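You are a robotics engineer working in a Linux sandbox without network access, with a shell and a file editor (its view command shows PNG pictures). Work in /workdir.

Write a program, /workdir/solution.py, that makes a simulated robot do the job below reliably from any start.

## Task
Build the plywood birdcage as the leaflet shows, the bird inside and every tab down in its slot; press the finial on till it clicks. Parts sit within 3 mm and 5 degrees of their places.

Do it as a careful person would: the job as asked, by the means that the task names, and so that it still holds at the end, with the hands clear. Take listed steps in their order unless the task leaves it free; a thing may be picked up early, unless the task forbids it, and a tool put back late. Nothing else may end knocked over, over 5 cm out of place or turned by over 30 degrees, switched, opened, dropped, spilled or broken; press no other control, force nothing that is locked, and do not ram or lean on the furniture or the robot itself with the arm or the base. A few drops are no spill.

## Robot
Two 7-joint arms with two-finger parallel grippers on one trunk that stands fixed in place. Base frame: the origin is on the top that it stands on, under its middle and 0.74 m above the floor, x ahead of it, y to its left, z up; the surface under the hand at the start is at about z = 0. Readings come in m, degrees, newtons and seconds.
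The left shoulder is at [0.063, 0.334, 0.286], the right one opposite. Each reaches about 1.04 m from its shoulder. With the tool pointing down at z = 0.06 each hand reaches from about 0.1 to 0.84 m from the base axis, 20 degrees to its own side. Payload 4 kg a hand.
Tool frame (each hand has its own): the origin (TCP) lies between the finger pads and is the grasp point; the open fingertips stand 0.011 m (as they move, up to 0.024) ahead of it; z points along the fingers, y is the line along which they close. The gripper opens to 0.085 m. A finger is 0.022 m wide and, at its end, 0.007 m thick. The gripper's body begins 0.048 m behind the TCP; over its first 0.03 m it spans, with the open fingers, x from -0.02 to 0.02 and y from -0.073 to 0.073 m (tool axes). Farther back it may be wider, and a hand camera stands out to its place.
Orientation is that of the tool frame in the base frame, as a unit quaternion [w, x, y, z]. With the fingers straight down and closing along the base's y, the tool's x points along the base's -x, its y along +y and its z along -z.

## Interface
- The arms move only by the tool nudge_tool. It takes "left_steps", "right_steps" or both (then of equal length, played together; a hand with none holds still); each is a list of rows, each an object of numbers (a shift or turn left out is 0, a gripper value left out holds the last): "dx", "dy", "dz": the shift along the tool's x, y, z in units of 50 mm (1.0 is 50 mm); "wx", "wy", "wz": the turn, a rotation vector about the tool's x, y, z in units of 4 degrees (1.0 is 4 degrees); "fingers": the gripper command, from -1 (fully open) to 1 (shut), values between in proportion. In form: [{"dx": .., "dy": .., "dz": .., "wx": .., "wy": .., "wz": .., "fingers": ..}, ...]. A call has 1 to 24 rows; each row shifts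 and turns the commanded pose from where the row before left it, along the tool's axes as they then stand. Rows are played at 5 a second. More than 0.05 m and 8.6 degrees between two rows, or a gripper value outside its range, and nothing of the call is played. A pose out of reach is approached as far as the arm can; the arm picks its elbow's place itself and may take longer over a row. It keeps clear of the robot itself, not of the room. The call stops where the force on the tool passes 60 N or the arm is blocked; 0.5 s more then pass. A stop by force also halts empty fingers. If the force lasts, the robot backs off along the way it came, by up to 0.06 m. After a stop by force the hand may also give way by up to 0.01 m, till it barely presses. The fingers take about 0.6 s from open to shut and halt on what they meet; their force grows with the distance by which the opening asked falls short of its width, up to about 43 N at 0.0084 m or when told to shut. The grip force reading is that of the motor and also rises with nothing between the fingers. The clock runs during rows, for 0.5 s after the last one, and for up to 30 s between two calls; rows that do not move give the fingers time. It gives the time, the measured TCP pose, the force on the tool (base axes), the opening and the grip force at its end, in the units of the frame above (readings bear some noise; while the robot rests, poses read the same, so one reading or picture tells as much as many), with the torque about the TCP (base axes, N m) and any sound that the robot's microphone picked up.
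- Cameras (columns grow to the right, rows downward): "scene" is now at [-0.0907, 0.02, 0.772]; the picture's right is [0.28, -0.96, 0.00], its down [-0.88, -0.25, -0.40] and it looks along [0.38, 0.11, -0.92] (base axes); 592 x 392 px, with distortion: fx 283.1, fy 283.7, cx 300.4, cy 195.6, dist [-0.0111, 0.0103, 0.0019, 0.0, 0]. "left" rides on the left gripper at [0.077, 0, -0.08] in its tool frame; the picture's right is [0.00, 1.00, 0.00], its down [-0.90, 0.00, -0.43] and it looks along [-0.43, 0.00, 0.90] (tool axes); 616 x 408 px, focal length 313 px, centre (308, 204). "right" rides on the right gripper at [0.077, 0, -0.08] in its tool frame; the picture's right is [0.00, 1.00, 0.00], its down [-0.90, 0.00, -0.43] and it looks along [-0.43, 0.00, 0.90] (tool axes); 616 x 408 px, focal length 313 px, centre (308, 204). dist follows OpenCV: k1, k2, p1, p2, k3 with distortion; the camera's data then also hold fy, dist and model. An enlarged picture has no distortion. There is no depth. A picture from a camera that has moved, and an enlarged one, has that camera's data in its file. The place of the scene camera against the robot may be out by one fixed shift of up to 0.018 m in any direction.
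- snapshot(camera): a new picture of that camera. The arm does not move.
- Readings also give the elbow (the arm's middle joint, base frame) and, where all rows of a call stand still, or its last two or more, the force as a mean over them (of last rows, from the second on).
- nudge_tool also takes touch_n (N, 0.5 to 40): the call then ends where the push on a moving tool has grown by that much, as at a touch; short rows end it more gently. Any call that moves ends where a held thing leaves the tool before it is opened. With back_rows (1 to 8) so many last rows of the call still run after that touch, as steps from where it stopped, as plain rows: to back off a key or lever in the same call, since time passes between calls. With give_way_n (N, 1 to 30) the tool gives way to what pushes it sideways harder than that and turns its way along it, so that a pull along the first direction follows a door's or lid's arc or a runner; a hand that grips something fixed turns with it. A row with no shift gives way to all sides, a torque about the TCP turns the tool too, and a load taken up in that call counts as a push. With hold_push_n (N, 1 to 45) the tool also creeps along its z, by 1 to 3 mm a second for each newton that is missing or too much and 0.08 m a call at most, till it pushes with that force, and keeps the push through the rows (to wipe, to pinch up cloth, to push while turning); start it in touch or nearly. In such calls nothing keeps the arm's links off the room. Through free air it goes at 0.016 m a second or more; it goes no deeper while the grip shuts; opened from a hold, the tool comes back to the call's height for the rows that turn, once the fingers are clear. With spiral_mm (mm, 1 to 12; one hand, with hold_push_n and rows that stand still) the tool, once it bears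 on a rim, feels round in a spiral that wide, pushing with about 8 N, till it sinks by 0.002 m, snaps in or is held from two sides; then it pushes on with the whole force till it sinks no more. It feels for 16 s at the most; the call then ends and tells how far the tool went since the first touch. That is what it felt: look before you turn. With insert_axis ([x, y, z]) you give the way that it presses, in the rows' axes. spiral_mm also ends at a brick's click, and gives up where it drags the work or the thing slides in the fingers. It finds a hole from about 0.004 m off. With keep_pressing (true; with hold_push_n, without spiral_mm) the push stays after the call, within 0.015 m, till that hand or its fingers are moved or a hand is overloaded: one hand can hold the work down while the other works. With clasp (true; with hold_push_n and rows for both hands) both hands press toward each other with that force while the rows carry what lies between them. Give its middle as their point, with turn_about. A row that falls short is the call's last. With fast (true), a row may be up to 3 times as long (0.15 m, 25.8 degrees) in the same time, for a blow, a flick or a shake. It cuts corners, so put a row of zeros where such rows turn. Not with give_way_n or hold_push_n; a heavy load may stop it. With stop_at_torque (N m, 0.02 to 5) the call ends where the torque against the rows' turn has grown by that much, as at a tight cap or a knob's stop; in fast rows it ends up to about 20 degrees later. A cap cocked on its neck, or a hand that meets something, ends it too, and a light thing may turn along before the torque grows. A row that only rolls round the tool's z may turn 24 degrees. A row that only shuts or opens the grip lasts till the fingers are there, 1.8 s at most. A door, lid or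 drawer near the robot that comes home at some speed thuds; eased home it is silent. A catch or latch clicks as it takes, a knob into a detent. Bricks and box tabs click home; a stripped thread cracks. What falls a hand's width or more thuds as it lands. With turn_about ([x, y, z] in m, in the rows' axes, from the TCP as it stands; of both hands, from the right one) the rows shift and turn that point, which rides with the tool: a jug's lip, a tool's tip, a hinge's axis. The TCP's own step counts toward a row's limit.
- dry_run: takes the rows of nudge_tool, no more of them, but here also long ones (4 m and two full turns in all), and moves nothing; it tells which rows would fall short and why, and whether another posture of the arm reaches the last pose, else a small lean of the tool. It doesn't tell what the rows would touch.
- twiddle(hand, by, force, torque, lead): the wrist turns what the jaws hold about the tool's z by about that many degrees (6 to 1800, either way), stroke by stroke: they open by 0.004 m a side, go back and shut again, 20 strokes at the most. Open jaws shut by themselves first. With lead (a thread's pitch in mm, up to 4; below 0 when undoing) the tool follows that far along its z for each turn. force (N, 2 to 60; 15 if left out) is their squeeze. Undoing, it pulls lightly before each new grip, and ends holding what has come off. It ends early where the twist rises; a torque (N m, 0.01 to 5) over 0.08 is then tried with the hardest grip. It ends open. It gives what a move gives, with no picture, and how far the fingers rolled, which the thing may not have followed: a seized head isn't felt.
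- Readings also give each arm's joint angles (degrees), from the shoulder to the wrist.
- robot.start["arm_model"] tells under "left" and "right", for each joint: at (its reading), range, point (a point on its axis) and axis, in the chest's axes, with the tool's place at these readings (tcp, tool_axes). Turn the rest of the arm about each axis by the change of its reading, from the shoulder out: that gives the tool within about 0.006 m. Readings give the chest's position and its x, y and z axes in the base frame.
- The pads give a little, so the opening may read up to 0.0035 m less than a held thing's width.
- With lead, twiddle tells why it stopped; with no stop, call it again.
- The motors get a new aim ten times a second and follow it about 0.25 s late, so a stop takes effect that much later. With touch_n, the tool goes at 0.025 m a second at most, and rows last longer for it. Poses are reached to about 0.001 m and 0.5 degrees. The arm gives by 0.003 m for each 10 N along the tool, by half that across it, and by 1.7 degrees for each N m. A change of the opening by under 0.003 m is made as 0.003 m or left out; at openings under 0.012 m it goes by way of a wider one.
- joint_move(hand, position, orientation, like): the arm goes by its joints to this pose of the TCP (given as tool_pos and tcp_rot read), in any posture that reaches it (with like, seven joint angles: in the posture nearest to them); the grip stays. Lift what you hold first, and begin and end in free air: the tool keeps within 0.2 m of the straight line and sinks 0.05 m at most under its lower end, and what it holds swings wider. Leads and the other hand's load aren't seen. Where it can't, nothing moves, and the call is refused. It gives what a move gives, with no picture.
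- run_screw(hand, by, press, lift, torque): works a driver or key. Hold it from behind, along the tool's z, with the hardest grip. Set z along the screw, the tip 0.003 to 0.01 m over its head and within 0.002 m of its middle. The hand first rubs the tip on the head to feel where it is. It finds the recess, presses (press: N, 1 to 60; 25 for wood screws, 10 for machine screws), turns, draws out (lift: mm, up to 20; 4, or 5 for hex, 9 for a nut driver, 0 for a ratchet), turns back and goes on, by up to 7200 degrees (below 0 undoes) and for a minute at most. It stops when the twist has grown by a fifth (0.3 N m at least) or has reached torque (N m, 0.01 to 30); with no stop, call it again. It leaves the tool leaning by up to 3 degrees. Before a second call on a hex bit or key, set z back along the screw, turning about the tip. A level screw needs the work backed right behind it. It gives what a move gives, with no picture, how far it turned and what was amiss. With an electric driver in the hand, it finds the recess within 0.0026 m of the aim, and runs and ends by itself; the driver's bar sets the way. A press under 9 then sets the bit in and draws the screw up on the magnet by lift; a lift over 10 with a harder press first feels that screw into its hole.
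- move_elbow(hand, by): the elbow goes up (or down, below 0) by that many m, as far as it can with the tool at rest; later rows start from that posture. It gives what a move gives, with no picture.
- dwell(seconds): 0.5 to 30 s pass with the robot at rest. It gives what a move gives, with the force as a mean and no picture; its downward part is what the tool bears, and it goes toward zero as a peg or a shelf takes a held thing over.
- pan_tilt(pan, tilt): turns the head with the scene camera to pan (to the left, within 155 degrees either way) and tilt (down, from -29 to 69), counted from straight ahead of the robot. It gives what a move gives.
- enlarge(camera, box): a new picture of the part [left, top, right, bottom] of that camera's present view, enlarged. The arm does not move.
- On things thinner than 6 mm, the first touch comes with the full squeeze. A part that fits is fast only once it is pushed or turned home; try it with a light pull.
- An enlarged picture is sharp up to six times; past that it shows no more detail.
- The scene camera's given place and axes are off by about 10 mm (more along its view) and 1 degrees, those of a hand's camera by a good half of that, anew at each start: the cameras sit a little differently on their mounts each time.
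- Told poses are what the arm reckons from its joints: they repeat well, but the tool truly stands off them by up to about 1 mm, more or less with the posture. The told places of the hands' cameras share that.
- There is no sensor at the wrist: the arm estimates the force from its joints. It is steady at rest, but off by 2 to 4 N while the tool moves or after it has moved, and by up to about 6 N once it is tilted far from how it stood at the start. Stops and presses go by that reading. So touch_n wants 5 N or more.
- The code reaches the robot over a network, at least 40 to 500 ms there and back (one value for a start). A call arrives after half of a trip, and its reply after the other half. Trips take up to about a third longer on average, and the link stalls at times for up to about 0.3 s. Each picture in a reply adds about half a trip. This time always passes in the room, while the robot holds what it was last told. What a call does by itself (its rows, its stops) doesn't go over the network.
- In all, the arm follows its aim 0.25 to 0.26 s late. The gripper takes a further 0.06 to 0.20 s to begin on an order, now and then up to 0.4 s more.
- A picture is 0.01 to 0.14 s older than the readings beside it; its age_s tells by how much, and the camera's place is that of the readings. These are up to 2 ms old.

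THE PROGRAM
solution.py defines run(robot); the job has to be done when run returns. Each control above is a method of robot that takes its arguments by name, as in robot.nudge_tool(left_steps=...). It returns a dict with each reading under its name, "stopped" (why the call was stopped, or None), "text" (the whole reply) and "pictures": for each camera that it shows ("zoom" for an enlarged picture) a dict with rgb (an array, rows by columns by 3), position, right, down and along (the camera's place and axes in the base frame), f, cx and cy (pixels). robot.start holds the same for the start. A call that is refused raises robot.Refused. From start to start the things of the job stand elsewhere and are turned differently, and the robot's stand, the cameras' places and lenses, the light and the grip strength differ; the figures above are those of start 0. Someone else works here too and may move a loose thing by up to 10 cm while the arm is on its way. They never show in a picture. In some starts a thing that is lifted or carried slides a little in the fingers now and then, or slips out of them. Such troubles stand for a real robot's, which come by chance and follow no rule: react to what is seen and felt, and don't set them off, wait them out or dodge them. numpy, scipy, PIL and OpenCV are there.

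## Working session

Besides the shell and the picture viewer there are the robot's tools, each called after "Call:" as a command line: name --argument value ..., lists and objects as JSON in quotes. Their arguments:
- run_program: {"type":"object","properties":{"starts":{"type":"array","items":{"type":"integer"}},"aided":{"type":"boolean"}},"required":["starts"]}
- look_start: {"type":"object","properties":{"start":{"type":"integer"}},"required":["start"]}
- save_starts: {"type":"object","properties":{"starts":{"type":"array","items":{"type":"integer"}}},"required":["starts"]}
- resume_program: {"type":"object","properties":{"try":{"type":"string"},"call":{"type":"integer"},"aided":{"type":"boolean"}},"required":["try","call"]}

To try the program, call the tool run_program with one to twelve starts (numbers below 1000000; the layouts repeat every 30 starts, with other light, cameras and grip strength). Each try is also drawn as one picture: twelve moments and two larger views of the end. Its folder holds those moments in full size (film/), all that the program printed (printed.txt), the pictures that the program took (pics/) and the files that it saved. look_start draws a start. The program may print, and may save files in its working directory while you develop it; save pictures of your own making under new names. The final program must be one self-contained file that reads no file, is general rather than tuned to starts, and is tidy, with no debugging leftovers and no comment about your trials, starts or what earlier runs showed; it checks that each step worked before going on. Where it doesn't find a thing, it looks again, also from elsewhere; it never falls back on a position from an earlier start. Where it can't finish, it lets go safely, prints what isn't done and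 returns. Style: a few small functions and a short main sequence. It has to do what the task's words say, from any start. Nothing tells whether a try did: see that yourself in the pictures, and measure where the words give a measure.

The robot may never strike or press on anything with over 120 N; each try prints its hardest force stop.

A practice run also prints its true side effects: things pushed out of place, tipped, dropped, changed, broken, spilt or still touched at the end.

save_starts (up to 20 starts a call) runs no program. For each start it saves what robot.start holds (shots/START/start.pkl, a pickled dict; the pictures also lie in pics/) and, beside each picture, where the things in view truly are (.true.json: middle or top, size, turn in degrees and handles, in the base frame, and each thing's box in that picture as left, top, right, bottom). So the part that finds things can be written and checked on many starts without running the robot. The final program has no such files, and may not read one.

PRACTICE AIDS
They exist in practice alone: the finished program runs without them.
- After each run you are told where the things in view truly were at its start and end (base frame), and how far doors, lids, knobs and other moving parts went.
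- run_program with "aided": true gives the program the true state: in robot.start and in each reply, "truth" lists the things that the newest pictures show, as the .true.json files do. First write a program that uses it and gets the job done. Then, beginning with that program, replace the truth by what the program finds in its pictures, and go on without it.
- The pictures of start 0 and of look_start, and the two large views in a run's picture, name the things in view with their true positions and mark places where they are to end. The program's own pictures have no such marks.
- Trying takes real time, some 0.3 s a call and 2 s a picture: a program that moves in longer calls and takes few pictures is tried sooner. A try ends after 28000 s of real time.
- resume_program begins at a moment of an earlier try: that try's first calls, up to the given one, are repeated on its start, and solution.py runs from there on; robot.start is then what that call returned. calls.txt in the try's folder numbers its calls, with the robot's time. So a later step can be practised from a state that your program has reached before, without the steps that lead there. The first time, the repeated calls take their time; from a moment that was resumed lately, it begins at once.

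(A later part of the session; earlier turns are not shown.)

```bash
cd /workdir; ls; ls dev; cat /tmp/p1 /tmp/p2 | head -80; ls /tmp/bash_jobs.1000/c9c4f6fcf6b2; ps aux | grep python | head
```

```text
__pycache__
cal.pkl
dev
pics
runs
shots
solution.py
start0
tab.py
cal1.py
ed.py
ex1.py
ex2.py
hook.py
kin.py
lg.sh
main.py
meas.py
meas2.py
mk.sh
mont.py
mot.py
mot2.py
off.py
ov.py
s1.py
s2.py
s3.py
s3_old.py
sl.py
t1.py
t2.py
t3.py
t4.py
t5.py
t6.py
vis.py
x1.py
x2.py
x3.py
x4.py
pid
stderr
stdout
waiter
agent     4659  0.0  0.0   4320  2684 ?        S    04:50   0:00 grep python
```

```bash
cd /workdir; cat dev/s1.py
```

```text
"""Builds the plywood birdcage: bird, door, three sides, roof frame, two arches and the finial.

Every part has a small 3-D model.  The cameras find a part by matching the model's edges to a
picture; a hand looks again just before each grip and each insertion, and after letting go.
Poses are 4x4 matrices in the base frame; lengths are in metres unless marked as millimetres.
"""
from dataclasses import dataclass, field, replace
from functools import lru_cache
from itertools import product

import cv2
import numpy as np
from scipy.ndimage import gaussian_filter1d
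from scipy.optimize import least_squares
from scipy.spatial import cKDTree
from scipy.spatial.transform import Rotation

MM, DEG = 1e-3, np.pi / 180
inv, norm = np.linalg.inv, np.linalg.norm


class Trouble(Exception):
    """A step did not work."""


# ---------------------------------------------------------------- poses

def motion(v):
    """The pose for a shift v[:3] and a rotation vector v[3:]; v may be a stack of such."""
    v = np.asarray(v, float)
    T = np.zeros(v.shape[:-1] + (4, 4))
    T[..., :3, :3] = Rotation.from_rotvec(v[..., 3:]).as_matrix()
    T[..., :3, 3], T[..., 3, 3] = v[..., :3], 1
    return T


def amount(T):
    """The shift and rotation vector of a pose."""
    return np.r_[T[:3, 3], Rotation.from_matrix(T[:3, :3]).as_rotvec()]


def shift(x=0.0, y=0.0, z=0.0):
    return motion([x, y, z, 0, 0, 0])


def turn(x=0.0, y=0.0, z=0.0):
    """A rotation, in degrees."""
    return motion([0, 0, 0, x * DEG, y * DEG, z * DEG])


def spread(x=0.0, y=0.0, z=0.0, rx=0.0, ry=0.0, rz=0.0):
    """Six amounts of motion, given in millimetres and degrees."""
    return np.array([x * MM, y * MM, z * MM, rx * DEG, ry * DEG, rz * DEG])


def apply(T, points):
    return points @ T[:3, :3].T + T[:3, 3]


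def unit(v):
    return v / (norm(v, axis=-1, keepdims=True) + 1e-12)


def heading(v):
    return np.arctan2(v[1], v[0]) / DEG


def level(T):
    """The pose on the table under T, with the same heading."""
    return shift(*T[:2, 3]) @ turn(z=heading(T[:, 0]))


DOWN = turn(y=180)      # fingers straight down, closing along y
UPRIGHT = turn(x=90)    # stands a drawing in the xy plane up in the xz plane


# ---------------------------------------------------------------- models of the parts (millimetres)

TABLE, DARK, PALE, PLY = (205, 203, 198), (130, 90, 70), (175, 130, 82), (185, 150, 95)
BURNT, HOLE, TEAL, YELLOW, BLACK = (100, 68, 44), (35, 27, 22), (38, 120, 115), (205, 155, 25), (45, 45, 45)


def box(w, h, x=0.0, y=0.0):
    return np.array([(-w, -h), (w, -h), (w, h), (-w, h)]) / 2 + (x, y)


def arc(a, b, start, end, n, x=0.0, y=0.0):
    t = np.linspace(start, end, n) * DEG
    return np.c_[x + a * np.cos(t), y + b * np.sin(t)]


def disc(r, x=0.0, y=0.0):
    return arc(r, r, 0, 330, 12, x, y)


def mirrored(*pieces):
    """A whole outline from its right half, which is drawn from the bottom up."""
    half = np.vstack(pieces)
    return np.vstack([half, half[::-1] * (-1, 1)])


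def fourfold(*loops):
    return [loop @ turn(z=a)[:2, :2].T for a in (0, 90, 180, 270) for loop in loops]


def plate(outline, holes, low, high, colour, rim, inside=None, frame=np.eye(4)):
    """The faces of a cut sheet, each as (loops, colour). Outlines run anticlockwise."""
    def lift(loop, z):
        return apply(frame, np.c_[loop, np.full(len(loop), z)] * MM)
    loops = [np.asarray(outline, float)] + [hole[::-1] for hole in holes]
    faces = [([lift(loop, high) for loop in loops], colour), ([lift(loop[::-1], low) for loop in loops], colour)]
    for k, loop in enumerate(loops):
        a, b = lift(loop, low), lift(loop, high)
        faces += [([np.array([a[i - 1], a[i], b[i], b[i - 1]])], inside if k and inside else rim)
                  for i in range(len(loop))]
    return faces


def lathe(profile, colour):
    """The faces of a turned part, from (radius, height) pairs that run from the bottom up."""
    rings = [np.c_[arc(r, r, 0, 345, 24), np.full(24, z)] * MM for r, z in profile]
    faces = [([rings[0][::-1]], colour), ([rings[-1]], colour)]
    return faces + [([np.array([a[i - 1], a[i], b[i], b[i - 1]])], colour)
                    for a, b in zip(rings, rings[1:]) for i in range(24)]


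class Shape:
    """Faces to draw, and points along their edges to look for in a picture."""

    def __init__(self, faces, spacing=2 * MM):
        self.loops = [loops for loops, _ in faces]
        self.colour = np.array([colour for _, colour in faces], float)
        self.corner = np.array([loops[0][0] for loops in self.loops])
        self.normal = unit(np.array([np.cross(loops[0], np.roll(loops[0], -1, 0)).sum(0) * 1e6
                                     for loops in self.loops]))
        edges = {}
        for face, loops in enumerate(self.loops):
            for loop in loops:
                for a, b in zip(loop, np.roll(loop, -1, 0)):
                    edges.setdefault(frozenset(map(tuple, np.round([a, b], 6))), [a, b]).append(face)
        rows = []
        for a, b, *sides in edges.values():
            n = int(norm(b - a) / spacing) + 1
            rows += [[*(a + (b - a) * (i + 0.5) / n), *unit(b - a), sides[0], sides[-1]] for i in range(n)]
        rows = np.array(rows)
        self.point, self.along, self.sides = rows[:, :3], rows[:, 3:6], rows[:, 6:].astype(int)
        self.low, self.high = self.point.min(0), self.point.max(0)
        self.tree = cKDTree(self.point)


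def wall_shape(colour, lower_windows):
    outline = mirrored([(20.5, -13), (22, -11.5), (22, 0), (39, 0), (39, 90), (27, 90), (27, 95.8),
                        (25.8, 97), (14.2, 97), (13, 95.8), (13, 90)])
    holes = [np.vstack([[(x - 5, 62), (x + 5, 62)], arc(5, 5, 0, 180, 5, x, 79)]) for x in range(-28, 29, 14)]
    holes += [box(10, 48, x, 32) for x in lower_windows]
    return Shape(plate(outline, holes, -2, 2, colour, BURNT, frame=UPRIGHT))


def arch_shape(colour, under, crown):
    foot = [(35.5, 0), (35.5, -3.8), (36.7, -5), (46.3, -5), (47.5, -3.8), (47.5, 0)]
    outline = mirrored(under, arc(33, 28, 80, 0, 11), foot, arc(50, 48, 0, 82, 14), crown)
    holes = [disc(2.25, side * x, z) for side in (-1, 1) for x, z in ((19.4, 33.8), (31.7, 24.7), (39.4, 11.9))]
    return Shape(plate(outline, holes, -2, 2, colour, BURNT, frame=UPRIGHT))


@lru_cache
def gripper_shape(gap):
    """A generous outline of the two fingers; it hides whatever lies behind them."""
    g, tip = gap / 2 / MM, fingertip(gap) / MM
    pad = [(g, tip - 38), (g + 7.5, tip - 38), (g + 7.5, tip), (g, tip)]
    link = [(g + 1, -50), (72, -50), (g + 32, tip - 52), (g + 15, tip - 30), (g + 13, tip - 5), (g + 1, tip - 5)]
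    frames = [turn(z=a) @ UPRIGHT for a in (90, -90)]
    return Shape([face for frame in frames for outline, half in ((pad, 11.5), (link, 10))
                  for face in plate(outline, [], -half, half, BLACK, BLACK, frame=frame)], spacing=1)


def fingertip(gap):
    """How far the fingertips stand ahead of the TCP at this opening."""
    return -0.0329 + np.sqrt(0.0571 ** 2 - (gap / 2 - 0.0051) ** 2)


BIRD_OUTLINE = [(-1, 34.5), (5, 35), (10, 37.3), (13, 40.5), (14, 44), (14, 47.7), (17, 51.4), (22.7, 53.3), (17, 55.3),
                (14.5, 58.7), (10.5, 60), (6.5, 58.8), (4, 56), (3.2, 53.3), (-3, 53.3), (-9.5, 51.5), (-25, 56),
                (-22, 48), (-14.5, 41.5), (-11, 37.8), (-6, 35.2)]
FINIAL_PROFILE = [(3, 0), (8.9, 2), (8.9, 11.7), (3.5, 16), (6.5, 20.2), (6.4, 23), (2.3, 28)]
SHAPES = {
    "plinth": Shape(plate(box(116, 116), fourfold(box(45, 4.6, 0, 42)) + [disc(3.5)], 0, 18, DARK, BURNT, HOLE)
                    + plate(box(110, 110), [], 1, 4, HOLE, HOLE)),
    "stand": Shape(plate(box(100, 230), [], 0, 18, PALE, PALE), 3 * MM),
    "board": Shape(plate(box(130, 285), [], 0, 14, PALE, PALE), 3 * MM),
    "door": wall_shape(TEAL, (-28, 28)),
    "side": wall_shape(PLY, range(-28, 29, 14)),
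    "roof frame": Shape(plate(box(108, 108), [box(52, 52)] + fourfold(box(15.2, 5, -20, 42), box(15.2, 5, 20, 42),
                                                                      box(4.6, 13, 0, 41.5)), 0, 6, DARK, BURNT, HOLE)),
    "slotted arch": arch_shape(TEAL, [(1, 28)], [(3.5, 47.9), (2.3, 46), (2.3, 38)]),
    "spiked arch": arch_shape(PLY, [(2.3, 38), (2.3, 30), (3.6, 27.8)], [(2, 48), (2, 56), (1, 57)]),
    "bird": Shape(plate(BIRD_OUTLINE, [], -3, 3, YELLOW, BURNT, frame=UPRIGHT)
                  + lathe([(3, -9), (3, -0.1), (6, 0), (6, 20), (2.9, 26), (2.9, 34)], PLY)),
    "finial": Shape(lathe(FINIAL_PROFILE, YELLOW), 1 * MM),
}


class Thing:
    """A part as the program believes it to be: a shape, and its place on whatever carries it."""

    def __init__(self, name, base=None, local=np.eye(4), shape=None):
        self.name, self.base, self.local, self.shape = name, base, local, shape or SHAPES[name]

    @property
    def pose(self):
        return self.base.pose @ self.local if self.base else self.local

    @pose.setter
    def pose(self, T):
        self.local = inv(self.base.pose) @ T if self.base else T

    def put(self, base, pose):
        self.base = base
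        self.pose = pose

    @property
    def root(self):
        return self.base.root if self.base else self

    def extent(self, margin):
        """The corners of a box around it."""
        return apply(self.pose, np.array(list(product(*zip(self.shape.low - margin, self.shape.high + margin)))))

    def rides_on(self, other):
        return self is other or (self.base is not None and self.base.rides_on(other))


# ---------------------------------------------------------------- seeing

class Picture:
    """One picture without distortion, and the pose of the camera that took it."""

    def __init__(self, data):
        self.rgb = data["rgb"].astype(np.float32)
        self.grey = np.median(self.rgb, (0, 1))
        self.f, self.centre = data["f"], np.array([data["cx"], data["cy"]])
        self.pose = camera_pose(data)

    def pixels(self, seen):
        """Pixels of points that are given in the camera's frame."""
        return self.centre + self.f * seen[..., :2] / np.maximum(seen[..., 2:], 1e-3)

    def on_plane(self, pixels, z):
        """Where the rays through these pixels meet the level z."""
        rays = np.c_[(pixels - self.centre) / self.f, np.ones(len(pixels))] @ self.pose[:3, :3].T
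        return self.pose[:3, 3] + rays * ((z - self.pose[2, 3]) / rays[:, 2:])


def camera_pose(data):
    T = shift(*data["position"])
    T[:3, :3] = Rotation.from_matrix(np.c_[data["right"], data["down"], data["along"]]).as_matrix()
    return T


def sample(image, pixels, how=cv2.INTER_LINEAR):
    """Values of an image at an (m, n, 2) array of pixels."""
    return cv2.remap(image, pixels.astype(np.float32), None, how, borderMode=cv2.BORDER_REPLICATE)


def render(pic, things):
    """Flat colour, inverse depth and face number of each pixel, as the picture should show them."""
    h, w = pic.rgb.shape[:2]
    near, number = np.zeros((h, w), np.float32), np.zeros((h, w), np.float32)
    colours, firsts = [TABLE], []
    u, v = (np.arange(w) - pic.centre[0]) / pic.f, (np.arange(h) - pic.centre[1]) / pic.f
    for thing in things:
        shape, T = thing.shape, inv(pic.pose) @ thing.pose
        normal = shape.normal @ T[:3, :3].T
        offset = (normal * apply(T, shape.corner)).sum(1)
        firsts.append(len(colours))
        colours += list(shape.colour * (0.62 + 0.38 * np.clip(shape.normal @ thing.pose[2, :3], -0.3, 1))[:, None])
        for face in np.flatnonzero(offset < -1e-5):
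            loops = [pic.pixels(apply(T, loop)).clip(-3e4, 3e4) for loop in shape.loops[face]]
            x0, y0 = np.maximum(loops[0].min(0), 0).astype(int)
            x1, y1 = np.minimum(loops[0].max(0) + 2, (w, h)).astype(int)
            if x1 > x0 and y1 > y0:
                mask = np.zeros((y1 - y0, x1 - x0), np.uint8)
                cv2.fillPoly(mask, [np.round((loop - (x0, y0)) * 16).astype(np.int32) for loop in loops], 1, shift=4)
                a, b, c = normal[face] / offset[face]
                depths = apply(T, shape.loops[face][0])[:, 2]
                here = np.minimum(a * u[x0:x1] + b * v[y0:y1, None] + c, 1 / max(depths.min(), 1e-3))
                front = (mask > 0) & (here > near[y0:y1, x0:x1])
                near[y0:y1, x0:x1][front] = here[front]
                number[y0:y1, x0:x1][front] = firsts[-1] + face
    return np.array(colours, np.float32)[number.astype(int)], near, number, firsts


def visible_edges(pic, things, wanted, gap=2.0):
    """Edge points of the wanted things that should show: base frame points, directions along the
    edge, and the step in colour between `gap` pixels on one side and on the other."""
    colour, near, number, firsts = render(pic, things)
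    colour = cv2.GaussianBlur(colour, (0, 0), gap / 3)
    found = [np.zeros((0, 9))]
    for thing in wanted:
        shape, T = thing.shape, inv(pic.pose) @ thing.pose
        seen, normals = apply(T, shape.point), shape.normal[shape.sides] @ T[:3, :3].T
        facing = ((normals * seen[:, None]).sum(2) < 0).sum(1)
        crease = (normals[:, 0] * normals[:, 1]).sum(1) < 0.7
        at, across = edge_pixels(pic, seen, shape.along @ T[:3, :3].T)
        keep = ((facing == 1) | (facing == 2) & crease) & (seen[:, 2] > 0.02)
        if not keep.any():
            continue
        keep &= (at > 5).all(1) & (at < np.array(pic.rgb.shape[1::-1]) - 6).all(1)
        sides = np.array([-1, 1])[:, None, None] * across
        own = sample(number, at + 1.5 * sides, cv2.INTER_NEAREST)[..., None] == shape.sides + firsts[things.index(thing)]
        free = sample(near, at + 1.5 * sides, cv2.INTER_NEAREST) * (seen[:, 2] - 3 * MM) < 1
        step = np.diff(sample(colour, at + gap * sides), axis=0)[0]
        if thing.name == "finial":      # round and shaded all over: only its outline tells, and only by hue
            step = (step - step.mean(1, keepdims=True)) * (norm(step - step.mean(1, keepdims=True), axis=1) > 45)[:, None]
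        keep &= (own.any(2) | free).all(0) & (norm(step, axis=1) > 25)
        found.append(np.c_[apply(thing.pose, shape.point), shape.along @ thing.pose[:3, :3].T, step][keep])
    return np.split(np.vstack(found), 3, axis=1)


def edge_pixels(pic, seen, along):
    """Pixels of edge points given in the camera's frame, and the direction across the edge there."""
    at = pic.pixels(seen)
    tangent = unit(pic.pixels(seen + 1e-4 * along) - at)
    return at, np.c_[-tangent[:, 1], tangent[:, 0]]


def leverage(pic, T, points, across):
    """Pixels that edge points move across their edge for each of the six motions of their frame T (seen from the camera)."""
    seen = apply(T, points)
    pull = np.c_[across, -(across * seen[:, :2]).sum(1) / seen[:, 2]] * pic.f / seen[:, 2:] @ T[:3, :3]
    return np.c_[pull, np.cross(points, pull)]


def scan(pic, things, thing, span, tolerance, frame=None, wanted=None):
    """Tries a grid of motions of the thing, up to `span` in `frame`, and moves it to the one that
    suits the picture best. Returns how well that suits, at most 1."""
    frame = thing.pose if frame is None else frame
    T, gap = inv(pic.pose) @ frame, max(1.5, tolerance * pic.f / (inv(pic.pose) @ thing.pose)[2, 3])
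    points, along, step = visible_edges(pic, things, wanted or [t for t in things if t.rides_on(thing)], gap)
    seen = apply(inv(pic.pose), points)
    across = edge_pixels(pic, seen, along @ pic.pose[:3, :3])[1]
    sweep = np.abs(leverage(pic, T, apply(inv(T), seen), across)) @ span
    telling = np.flatnonzero(sweep > 0.25 * sweep.max(initial=4 * gap))
    if len(telling) < 5:
        return 0.0
    chosen = np.random.default_rng(0).permutation(telling)[:250]
    seen, step, across = seen[chosen], step[chosen], np.c_[across[chosen], 0 * chosen] * gap * seen[chosen, 2:] / pic.f
    probes = apply(inv(T), np.vstack([seen - across, seen + across]))
    pitch = np.repeat([tolerance, tolerance / np.percentile(norm(probes, axis=1), 80)], 3)
    axes = [np.linspace(-s, s, 2 * int(np.ceil(s / p)) + 1) for s, p in zip(span, pitch)]
    grid = np.stack(np.meshgrid(*axes), -1).reshape(-1, 6)
    image, size = cv2.GaussianBlur(pic.rgb, (0, 0), gap / 3), norm(step, axis=1)
    probes, scores = np.c_[probes, np.ones(len(probes))].T.astype(np.float32), []
    for part in np.array_split(grid, len(grid) // 2000 + 1):
        moved = ((T @ motion(part))[:, :3].astype(np.float32) @ probes).transpose(0, 2, 1)
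        a, b = np.split(sample(image, pic.pixels(moved)), 2, axis=1)
        match = np.einsum("hnc,nc->hn", b - a, (step / size[:, None] ** 2).astype(np.float32))
        scores.append(np.clip(match / 0.6, -0.5, 1) @ np.minimum(size, 80) / np.minimum(size, 80).sum())
    scores = np.concatenate(scores)
    best = (scores - 0.08 * norm(grid / np.maximum(span, 1e-9), axis=1)).argmax()
    thing.pose = frame @ motion(grid[best]) @ inv(frame) @ thing.pose
    return scores[best]


def find_edges(pic, at, across, step, reach):
    """Offsets, along `across`, of the picture's edges that match the expected colour steps; NaN for none."""
    s = np.arange(-reach - 3, reach + 3.1, 0.5)
    line = at[:, None] + across[:, None] * s[:, None]
    beside = np.c_[across[:, 1], -across[:, 0]][:, None]
    profile = np.einsum("nsc,nc->ns", sum(sample(pic.rgb, line + k * beside) for k in (-1.5, 0, 1.5)) / 3, unit(step))
    slope = 2 * gaussian_filter1d(profile, 2.0, axis=1, order=1, mode="nearest")
    peak = (slope[:, 1:-1] >= slope[:, :-2]) & (slope[:, 1:-1] > slope[:, 2:]) & (np.abs(s[1:-1]) <= reach)
    merit = peak * np.minimum(slope[:, 1:-1], 0.3 * norm(step, axis=1)[:, None]) * (1 - 0.4 * (s[1:-1] / reach) ** 2)
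    i, rows = merit.argmax(1) + 1, np.arange(len(at))
    a, b, c = slope[rows, i - 1], slope[rows, i], slope[rows, i + 1]
    offset = s[i] + 0.25 * (a - c) / np.minimum(a - 2 * b + c, -1e-6)
    return np.where(merit.max(1) > np.maximum(1.5, 0.035 * norm(step, axis=1)), offset, np.nan)


def fit(pic, things, thing, slack, reach=2 * MM, frame=None, wanted=None):
    """Moves the thing so that its edges lie on the picture's. `slack` is how far it may be expected
    to move in `frame`, `reach` how far off an edge may be. Returns the share of edges that were found."""
    frame = thing.pose if frame is None else frame
    wanted = wanted or [t for t in things if t.rides_on(thing)]
    held, x = inv(frame) @ thing.pose, np.zeros(6)
    widest = max(3.0, reach * pic.f / (inv(pic.pose) @ thing.pose)[2, 3])
    for k, radius in enumerate(np.geomspace(widest, 2.5, 6)):
        if k % 2 == 0:
            points, along, step = visible_edges(pic, things, wanted)
            if len(points) < 12:
                return 0.0
            back = inv(frame @ motion(x))
            points, along = apply(back, points), along @ back[:3, :3].T
        T = inv(pic.pose) @ frame @ motion(x)
        at, across = edge_pixels(pic, apply(T, points), along @ T[:3, :3].T)
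        offset = find_edges(pic, at, across, step, radius)
        good = np.isfinite(offset)
        J, offset, dx = leverage(pic, T, points, across)[good], offset[good], np.zeros(6)
        prior = 1 / np.maximum(slack, 1e-7) ** 2
        for scale in np.geomspace(radius, max(0.5, radius / 6), 5):
            weight = 1 / (1 + ((offset - J @ dx) / scale) ** 2)
            dx = np.linalg.solve(J.T * weight @ J + np.diag(prior), J.T * weight @ offset - prior * x)
        x = amount(motion(x) @ motion(dx))
        thing.pose = frame @ motion(x) @ held
    return (np.abs(offset - J @ dx) < 1.2).sum() / len(points)
```

```bash
cd /workdir; cat dev/s2.py
```

```text
# ---------------------------------------------------------------- moving

PARKED = np.array([-50, 0, 0, 100, 0, 80, 0]) * DEG     # joint angles: elbow up, hand out to the side
PARKED_LEVEL = np.array([-50, 0, 0, 135, 0, -45, 0]) * DEG
TRAVEL_HEIGHT = 0.26


def raised(T):
    """The pose above T at which a hand, and whatever it holds, is clear of everything on the table."""
    return shift(z=max(0, TRAVEL_HEIGHT + 0.05 * (1 + T[2, 2]) - T[2, 3])) @ T


def is_level(T):
    return T[..., 2, 2] > -0.5


class Arm:
    """The kinematics of one arm with its elbow up. The wrist is bent down, but up for a level hand."""

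    def __init__(self, start, side):
        model, chest = start["arm_model"][side], shift(*start["chest position"])
        chest[:3, :3] = np.transpose(start["chest axes"])
        self.zero, self.limits = np.radians(model["at"]), np.radians(model["range"])
        self.point, self.axis = apply(chest, np.array(model["point"])), unit(model["axis"] @ chest[:3, :3].T)
        self.tool = chest @ shift(*model["tcp"]) @ motion([0, 0, 0, *Rotation.from_matrix(model["tool_axes"]).inv().as_rotvec()])

    def forward(self, angles):
        """Tool poses and Jacobians for a stack of joint angles."""
        T, lines = np.tile(np.eye(4), (len(angles), 1, 1)), []
        for point, axis, angle in zip(self.point, self.axis, (angles - self.zero).T):
            lines.append((T[:, :3] @ np.r_[point, 1], T[:, :3, :3] @ axis))
            T = T @ shift(*point) @ motion(np.outer(angle, np.r_[0, 0, 0, axis])) @ shift(*-point)
        T = T @ self.tool
        return T, np.stack([np.c_[np.cross(axis, T[:, :3, 3] - point), 0.3 * axis] for point, axis in lines], 2)

    def solve(self, poses):
        """Joint angles for a stack of tool poses, and how far they stay from the joints' limits (below 0: out of reach)."""
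        poses, angles = np.array(poses), np.tile([0.5, 0.4, 0, 1.6, 0, 1.1, 0], (len(poses), 1))
        for _ in range(45):
            T, J = self.forward(angles)
            J[:, :, 2] = 0
            twist = Rotation.from_matrix(poses[:, :3, :3] @ T[:, :3, :3].transpose(0, 2, 1)).as_rotvec()
            error = np.c_[poses[:, :3, 3] - T[:, :3, 3], 0.3 * twist][..., None]
            step = (J.transpose(0, 2, 1) @ np.linalg.solve(J @ J.transpose(0, 2, 1) + 1e-4 * np.eye(6), error))[..., 0]
            angles += step / np.maximum(1, np.abs(step).max(1, keepdims=True) / 0.4)
            angles[:, [3, 5]] = np.maximum(angles[:, [3, 5]], 0.1)
        angles[is_level(poses), 4:] = angles[is_level(poses), 4:] * (1, -1, 1) + (np.pi, 0, np.pi)
        angles = (angles + np.pi) % (2 * np.pi) - np.pi
        margin = np.minimum(angles - self.limits[:, 0], self.limits[:, 1] - angles)
        margin[:, 3] = np.minimum(margin[:, 3], (angles[:, 3] - 15 * DEG) / 2)
        return angles, np.where(norm(error, axis=(1, 2)) < 1 * MM, margin.min(1), -1)


class Hand:
    """One arm with its gripper and camera."""

    def __init__(self, cell, side):
        self.cell, self.side, self.arm = cell, side, Arm(cell.reply, side)
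        self.tool = Thing(side + " hand", shape=gripper_shape(0.085))
        self.update()
        self.lens = Picture(cell.reply["pictures"][side])
        self.mount = inv(self.pose) @ self.lens.pose

    def update(self):
        def reading(name):
            return self.cell.reply[f"{self.side}_{name}"]
        self.pose = shift(*reading("tool_pos"))
        self.pose[:3, :3] = Rotation.from_quat(np.roll(reading("tcp_rot"), -1)).as_matrix()
        self.gap, self.angles = reading("finger_gap"), np.radians(reading("joint angles"))
        self.tool.pose, self.tool.shape = self.pose, gripper_shape(round(self.gap, 3))

    def play(self, rows, **options):
        """Plays rows of nudge_tool. Returns why they were stopped, or None."""
        for i in range(0, len(rows), 24):
            stopped = self.cell.call("nudge_tool", **{self.side + "_steps": rows[i:i + 24]}, **options)["stopped"]
            if stopped and "left the tool" in stopped:
                raise Trouble(f"a part slipped out of the {self.side} hand")
            if stopped:
                return stopped

    def move(self, *poses, step=0.045, **options):
        """Goes through the poses along straight lines. Returns why it was stopped, or None."""
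        rows = []
        for here, there in zip((self.pose, *poses), poses):
            v = amount(inv(here) @ there)
            n = int(max(norm(v[:3]) / step, norm(v[3:]) / (8 * DEG))) + 1
            rows += [np.r_[v[:3] @ motion(v * i / n)[:3, :3] / 0.05, v[3:] / (4 * DEG)] / n for i in range(n)]
        return self.play([dict(zip(("dx", "dy", "dz", "wx", "wy", "wz"), row.tolist())) for row in rows], **options)

    def off(self, pose):
        """How far the hand is from a pose; a turn counts as the way that it moves a point 0.1 m away."""
        return norm(amount(inv(self.pose) @ pose) * np.repeat([1, 0.1], 3))

    def go(self, *poses, within=2 * MM, **options):
        """Moves through free air and corrects the last pose till it is that near."""
        for _ in range(4):
            stopped = self.move(*poses, **options)
            if stopped:
                raise Trouble(f"the {self.side} hand was stopped ({stopped})")
            if self.off(poses[-1]) < within:
                return
            poses = poses[-1:]
        if self.off(poses[-1]) > within + 2 * MM:
            raise Trouble(f"the {self.side} hand fell short")

    def travel(self, goal, lift=True):
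        """Rises and crosses the table to a pose, turning the wrist the way that its joints allow."""
        if self.off(goal) < 4 * MM:
            return
        if is_level(self.pose) != is_level(goal):
            self.park()
            self.swing(PARKED_LEVEL if is_level(goal) else PARKED)
        start, shoulder = raised(self.pose) if lift else self.pose, self.arm.point[1, :2]
        first, last = self.arm.solve([start, goal])[0]
        first += 2 * np.pi * np.round((self.angles - first) / (2 * np.pi))
        s = np.linspace(0, 1, 2 + int(max(np.abs(last - first).max() / (14 * DEG), self.off(goal) / 0.085)))[1:-1, None]
        path = self.arm.forward(first + s * (last - first))[0] if len(s) else []
        nearest = min(0.3, norm(start[:2, 3] - shoulder), norm(goal[:2, 3] - shoulder))
        for T, place in zip([] if is_level(goal) else path, start[:3, 3] + s * (goal - start)[:3, 3]):
            T[:3, 3] = *(shoulder + unit(place[:2] - shoulder) * max(nearest, norm(place[:2] - shoulder))), place[2]
        self.go(start, *path, goal, within=4 * MM)

    def swing(self, angles):
        """Goes by the joints to this posture."""
        T = self.arm.forward(angles[None])[0][0]
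        self.cell.call("joint_move", hand=self.side, position=T[:3, 3].tolist(), like=np.degrees(angles).tolist(),
                       orientation=np.roll(Rotation.from_matrix(T[:3, :3]).as_quat(), 1).tolist())

    def park(self):
        goal = self.arm.forward(np.array([PARKED_LEVEL if is_level(self.pose) else PARKED]))[0][0]
        if self.off(goal) > 0.02 and abs(self.angles[2]) < 30 * DEG:
            self.travel(goal)
        if np.abs(self.angles - PARKED).max() > 15 * DEG:
            self.swing(PARKED)

    def fingers(self, gap):
        self.play([{"fingers": float(np.clip(1 - 2 * gap / 0.085, -1, 1))}])

    def look(self, points=None):
        """A picture from the hand's camera, enlarged so that it just holds these points."""
        return self.cell.picture(self.side, self.lens, self.pose @ self.mount, points)


class Cell:
    """The robot, and the things that it believes to be on the table."""

    def __init__(self, robot):
        self.robot, self.reply = robot, robot.start
        self.hands = [Hand(self, side) for side in ("left", "right")]
        self.things = [hand.tool for hand in self.hands]
        self.lens, self.correction = Picture(self.reply["pictures"]["scene"]), np.eye(4)
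        self.working, self.clutter, self.clicked = self.hands[1], np.zeros((1, 3)), False

    def call(self, control, **arguments):
        try:
            self.reply = getattr(self.robot, control)(**arguments)
        except self.robot.Refused as refusal:
            raise Trouble(f"{control} was refused ({refusal})")
        self.clicked |= any(sound in str(self.reply.get("heard")) for sound in ("snap", "click"))
        if control != "enlarge":
            for hand in self.hands:
                hand.update()
        return self.reply

    def use(self, hand):
        """Makes room for this hand."""
        self.working = hand
        for other in self.hands:
            if other is not hand:
                other.park()

    def add(self, name, base=None, local=np.eye(4)):
        self.things.append(Thing(name, base, local))
        return self.things[-1]

    def named(self, name):
        return next(thing for thing in self.things if thing.name == name)

    def picture(self, camera, lens, pose, points):
        size = np.array(lens.rgb.shape[1::-1])
        at = np.array([(0, 0), size]) if points is None else lens.pixels(apply(inv(pose), points)).clip(0, size)
        half = size * np.clip((np.ptp(at, axis=0) / size).max(), 1 / 6, 1) / 2
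        middle = np.clip((at.min(0) + at.max(0)) / 2, half, size - half)
        corners = np.r_[middle - half, middle + half].round().astype(int).tolist()
        pic = Picture(self.call("enlarge", camera=camera, box=corners)["pictures"]["zoom"])
        pic.grey, pic.pose = lens.grey, pose
        return pic

    def overview(self, points):
        """A picture from the scene camera, with both arms out of the way."""
        for hand in self.hands:
            hand.park()
        return self.picture("scene", self.lens, self.correction @ self.lens.pose, points)
```

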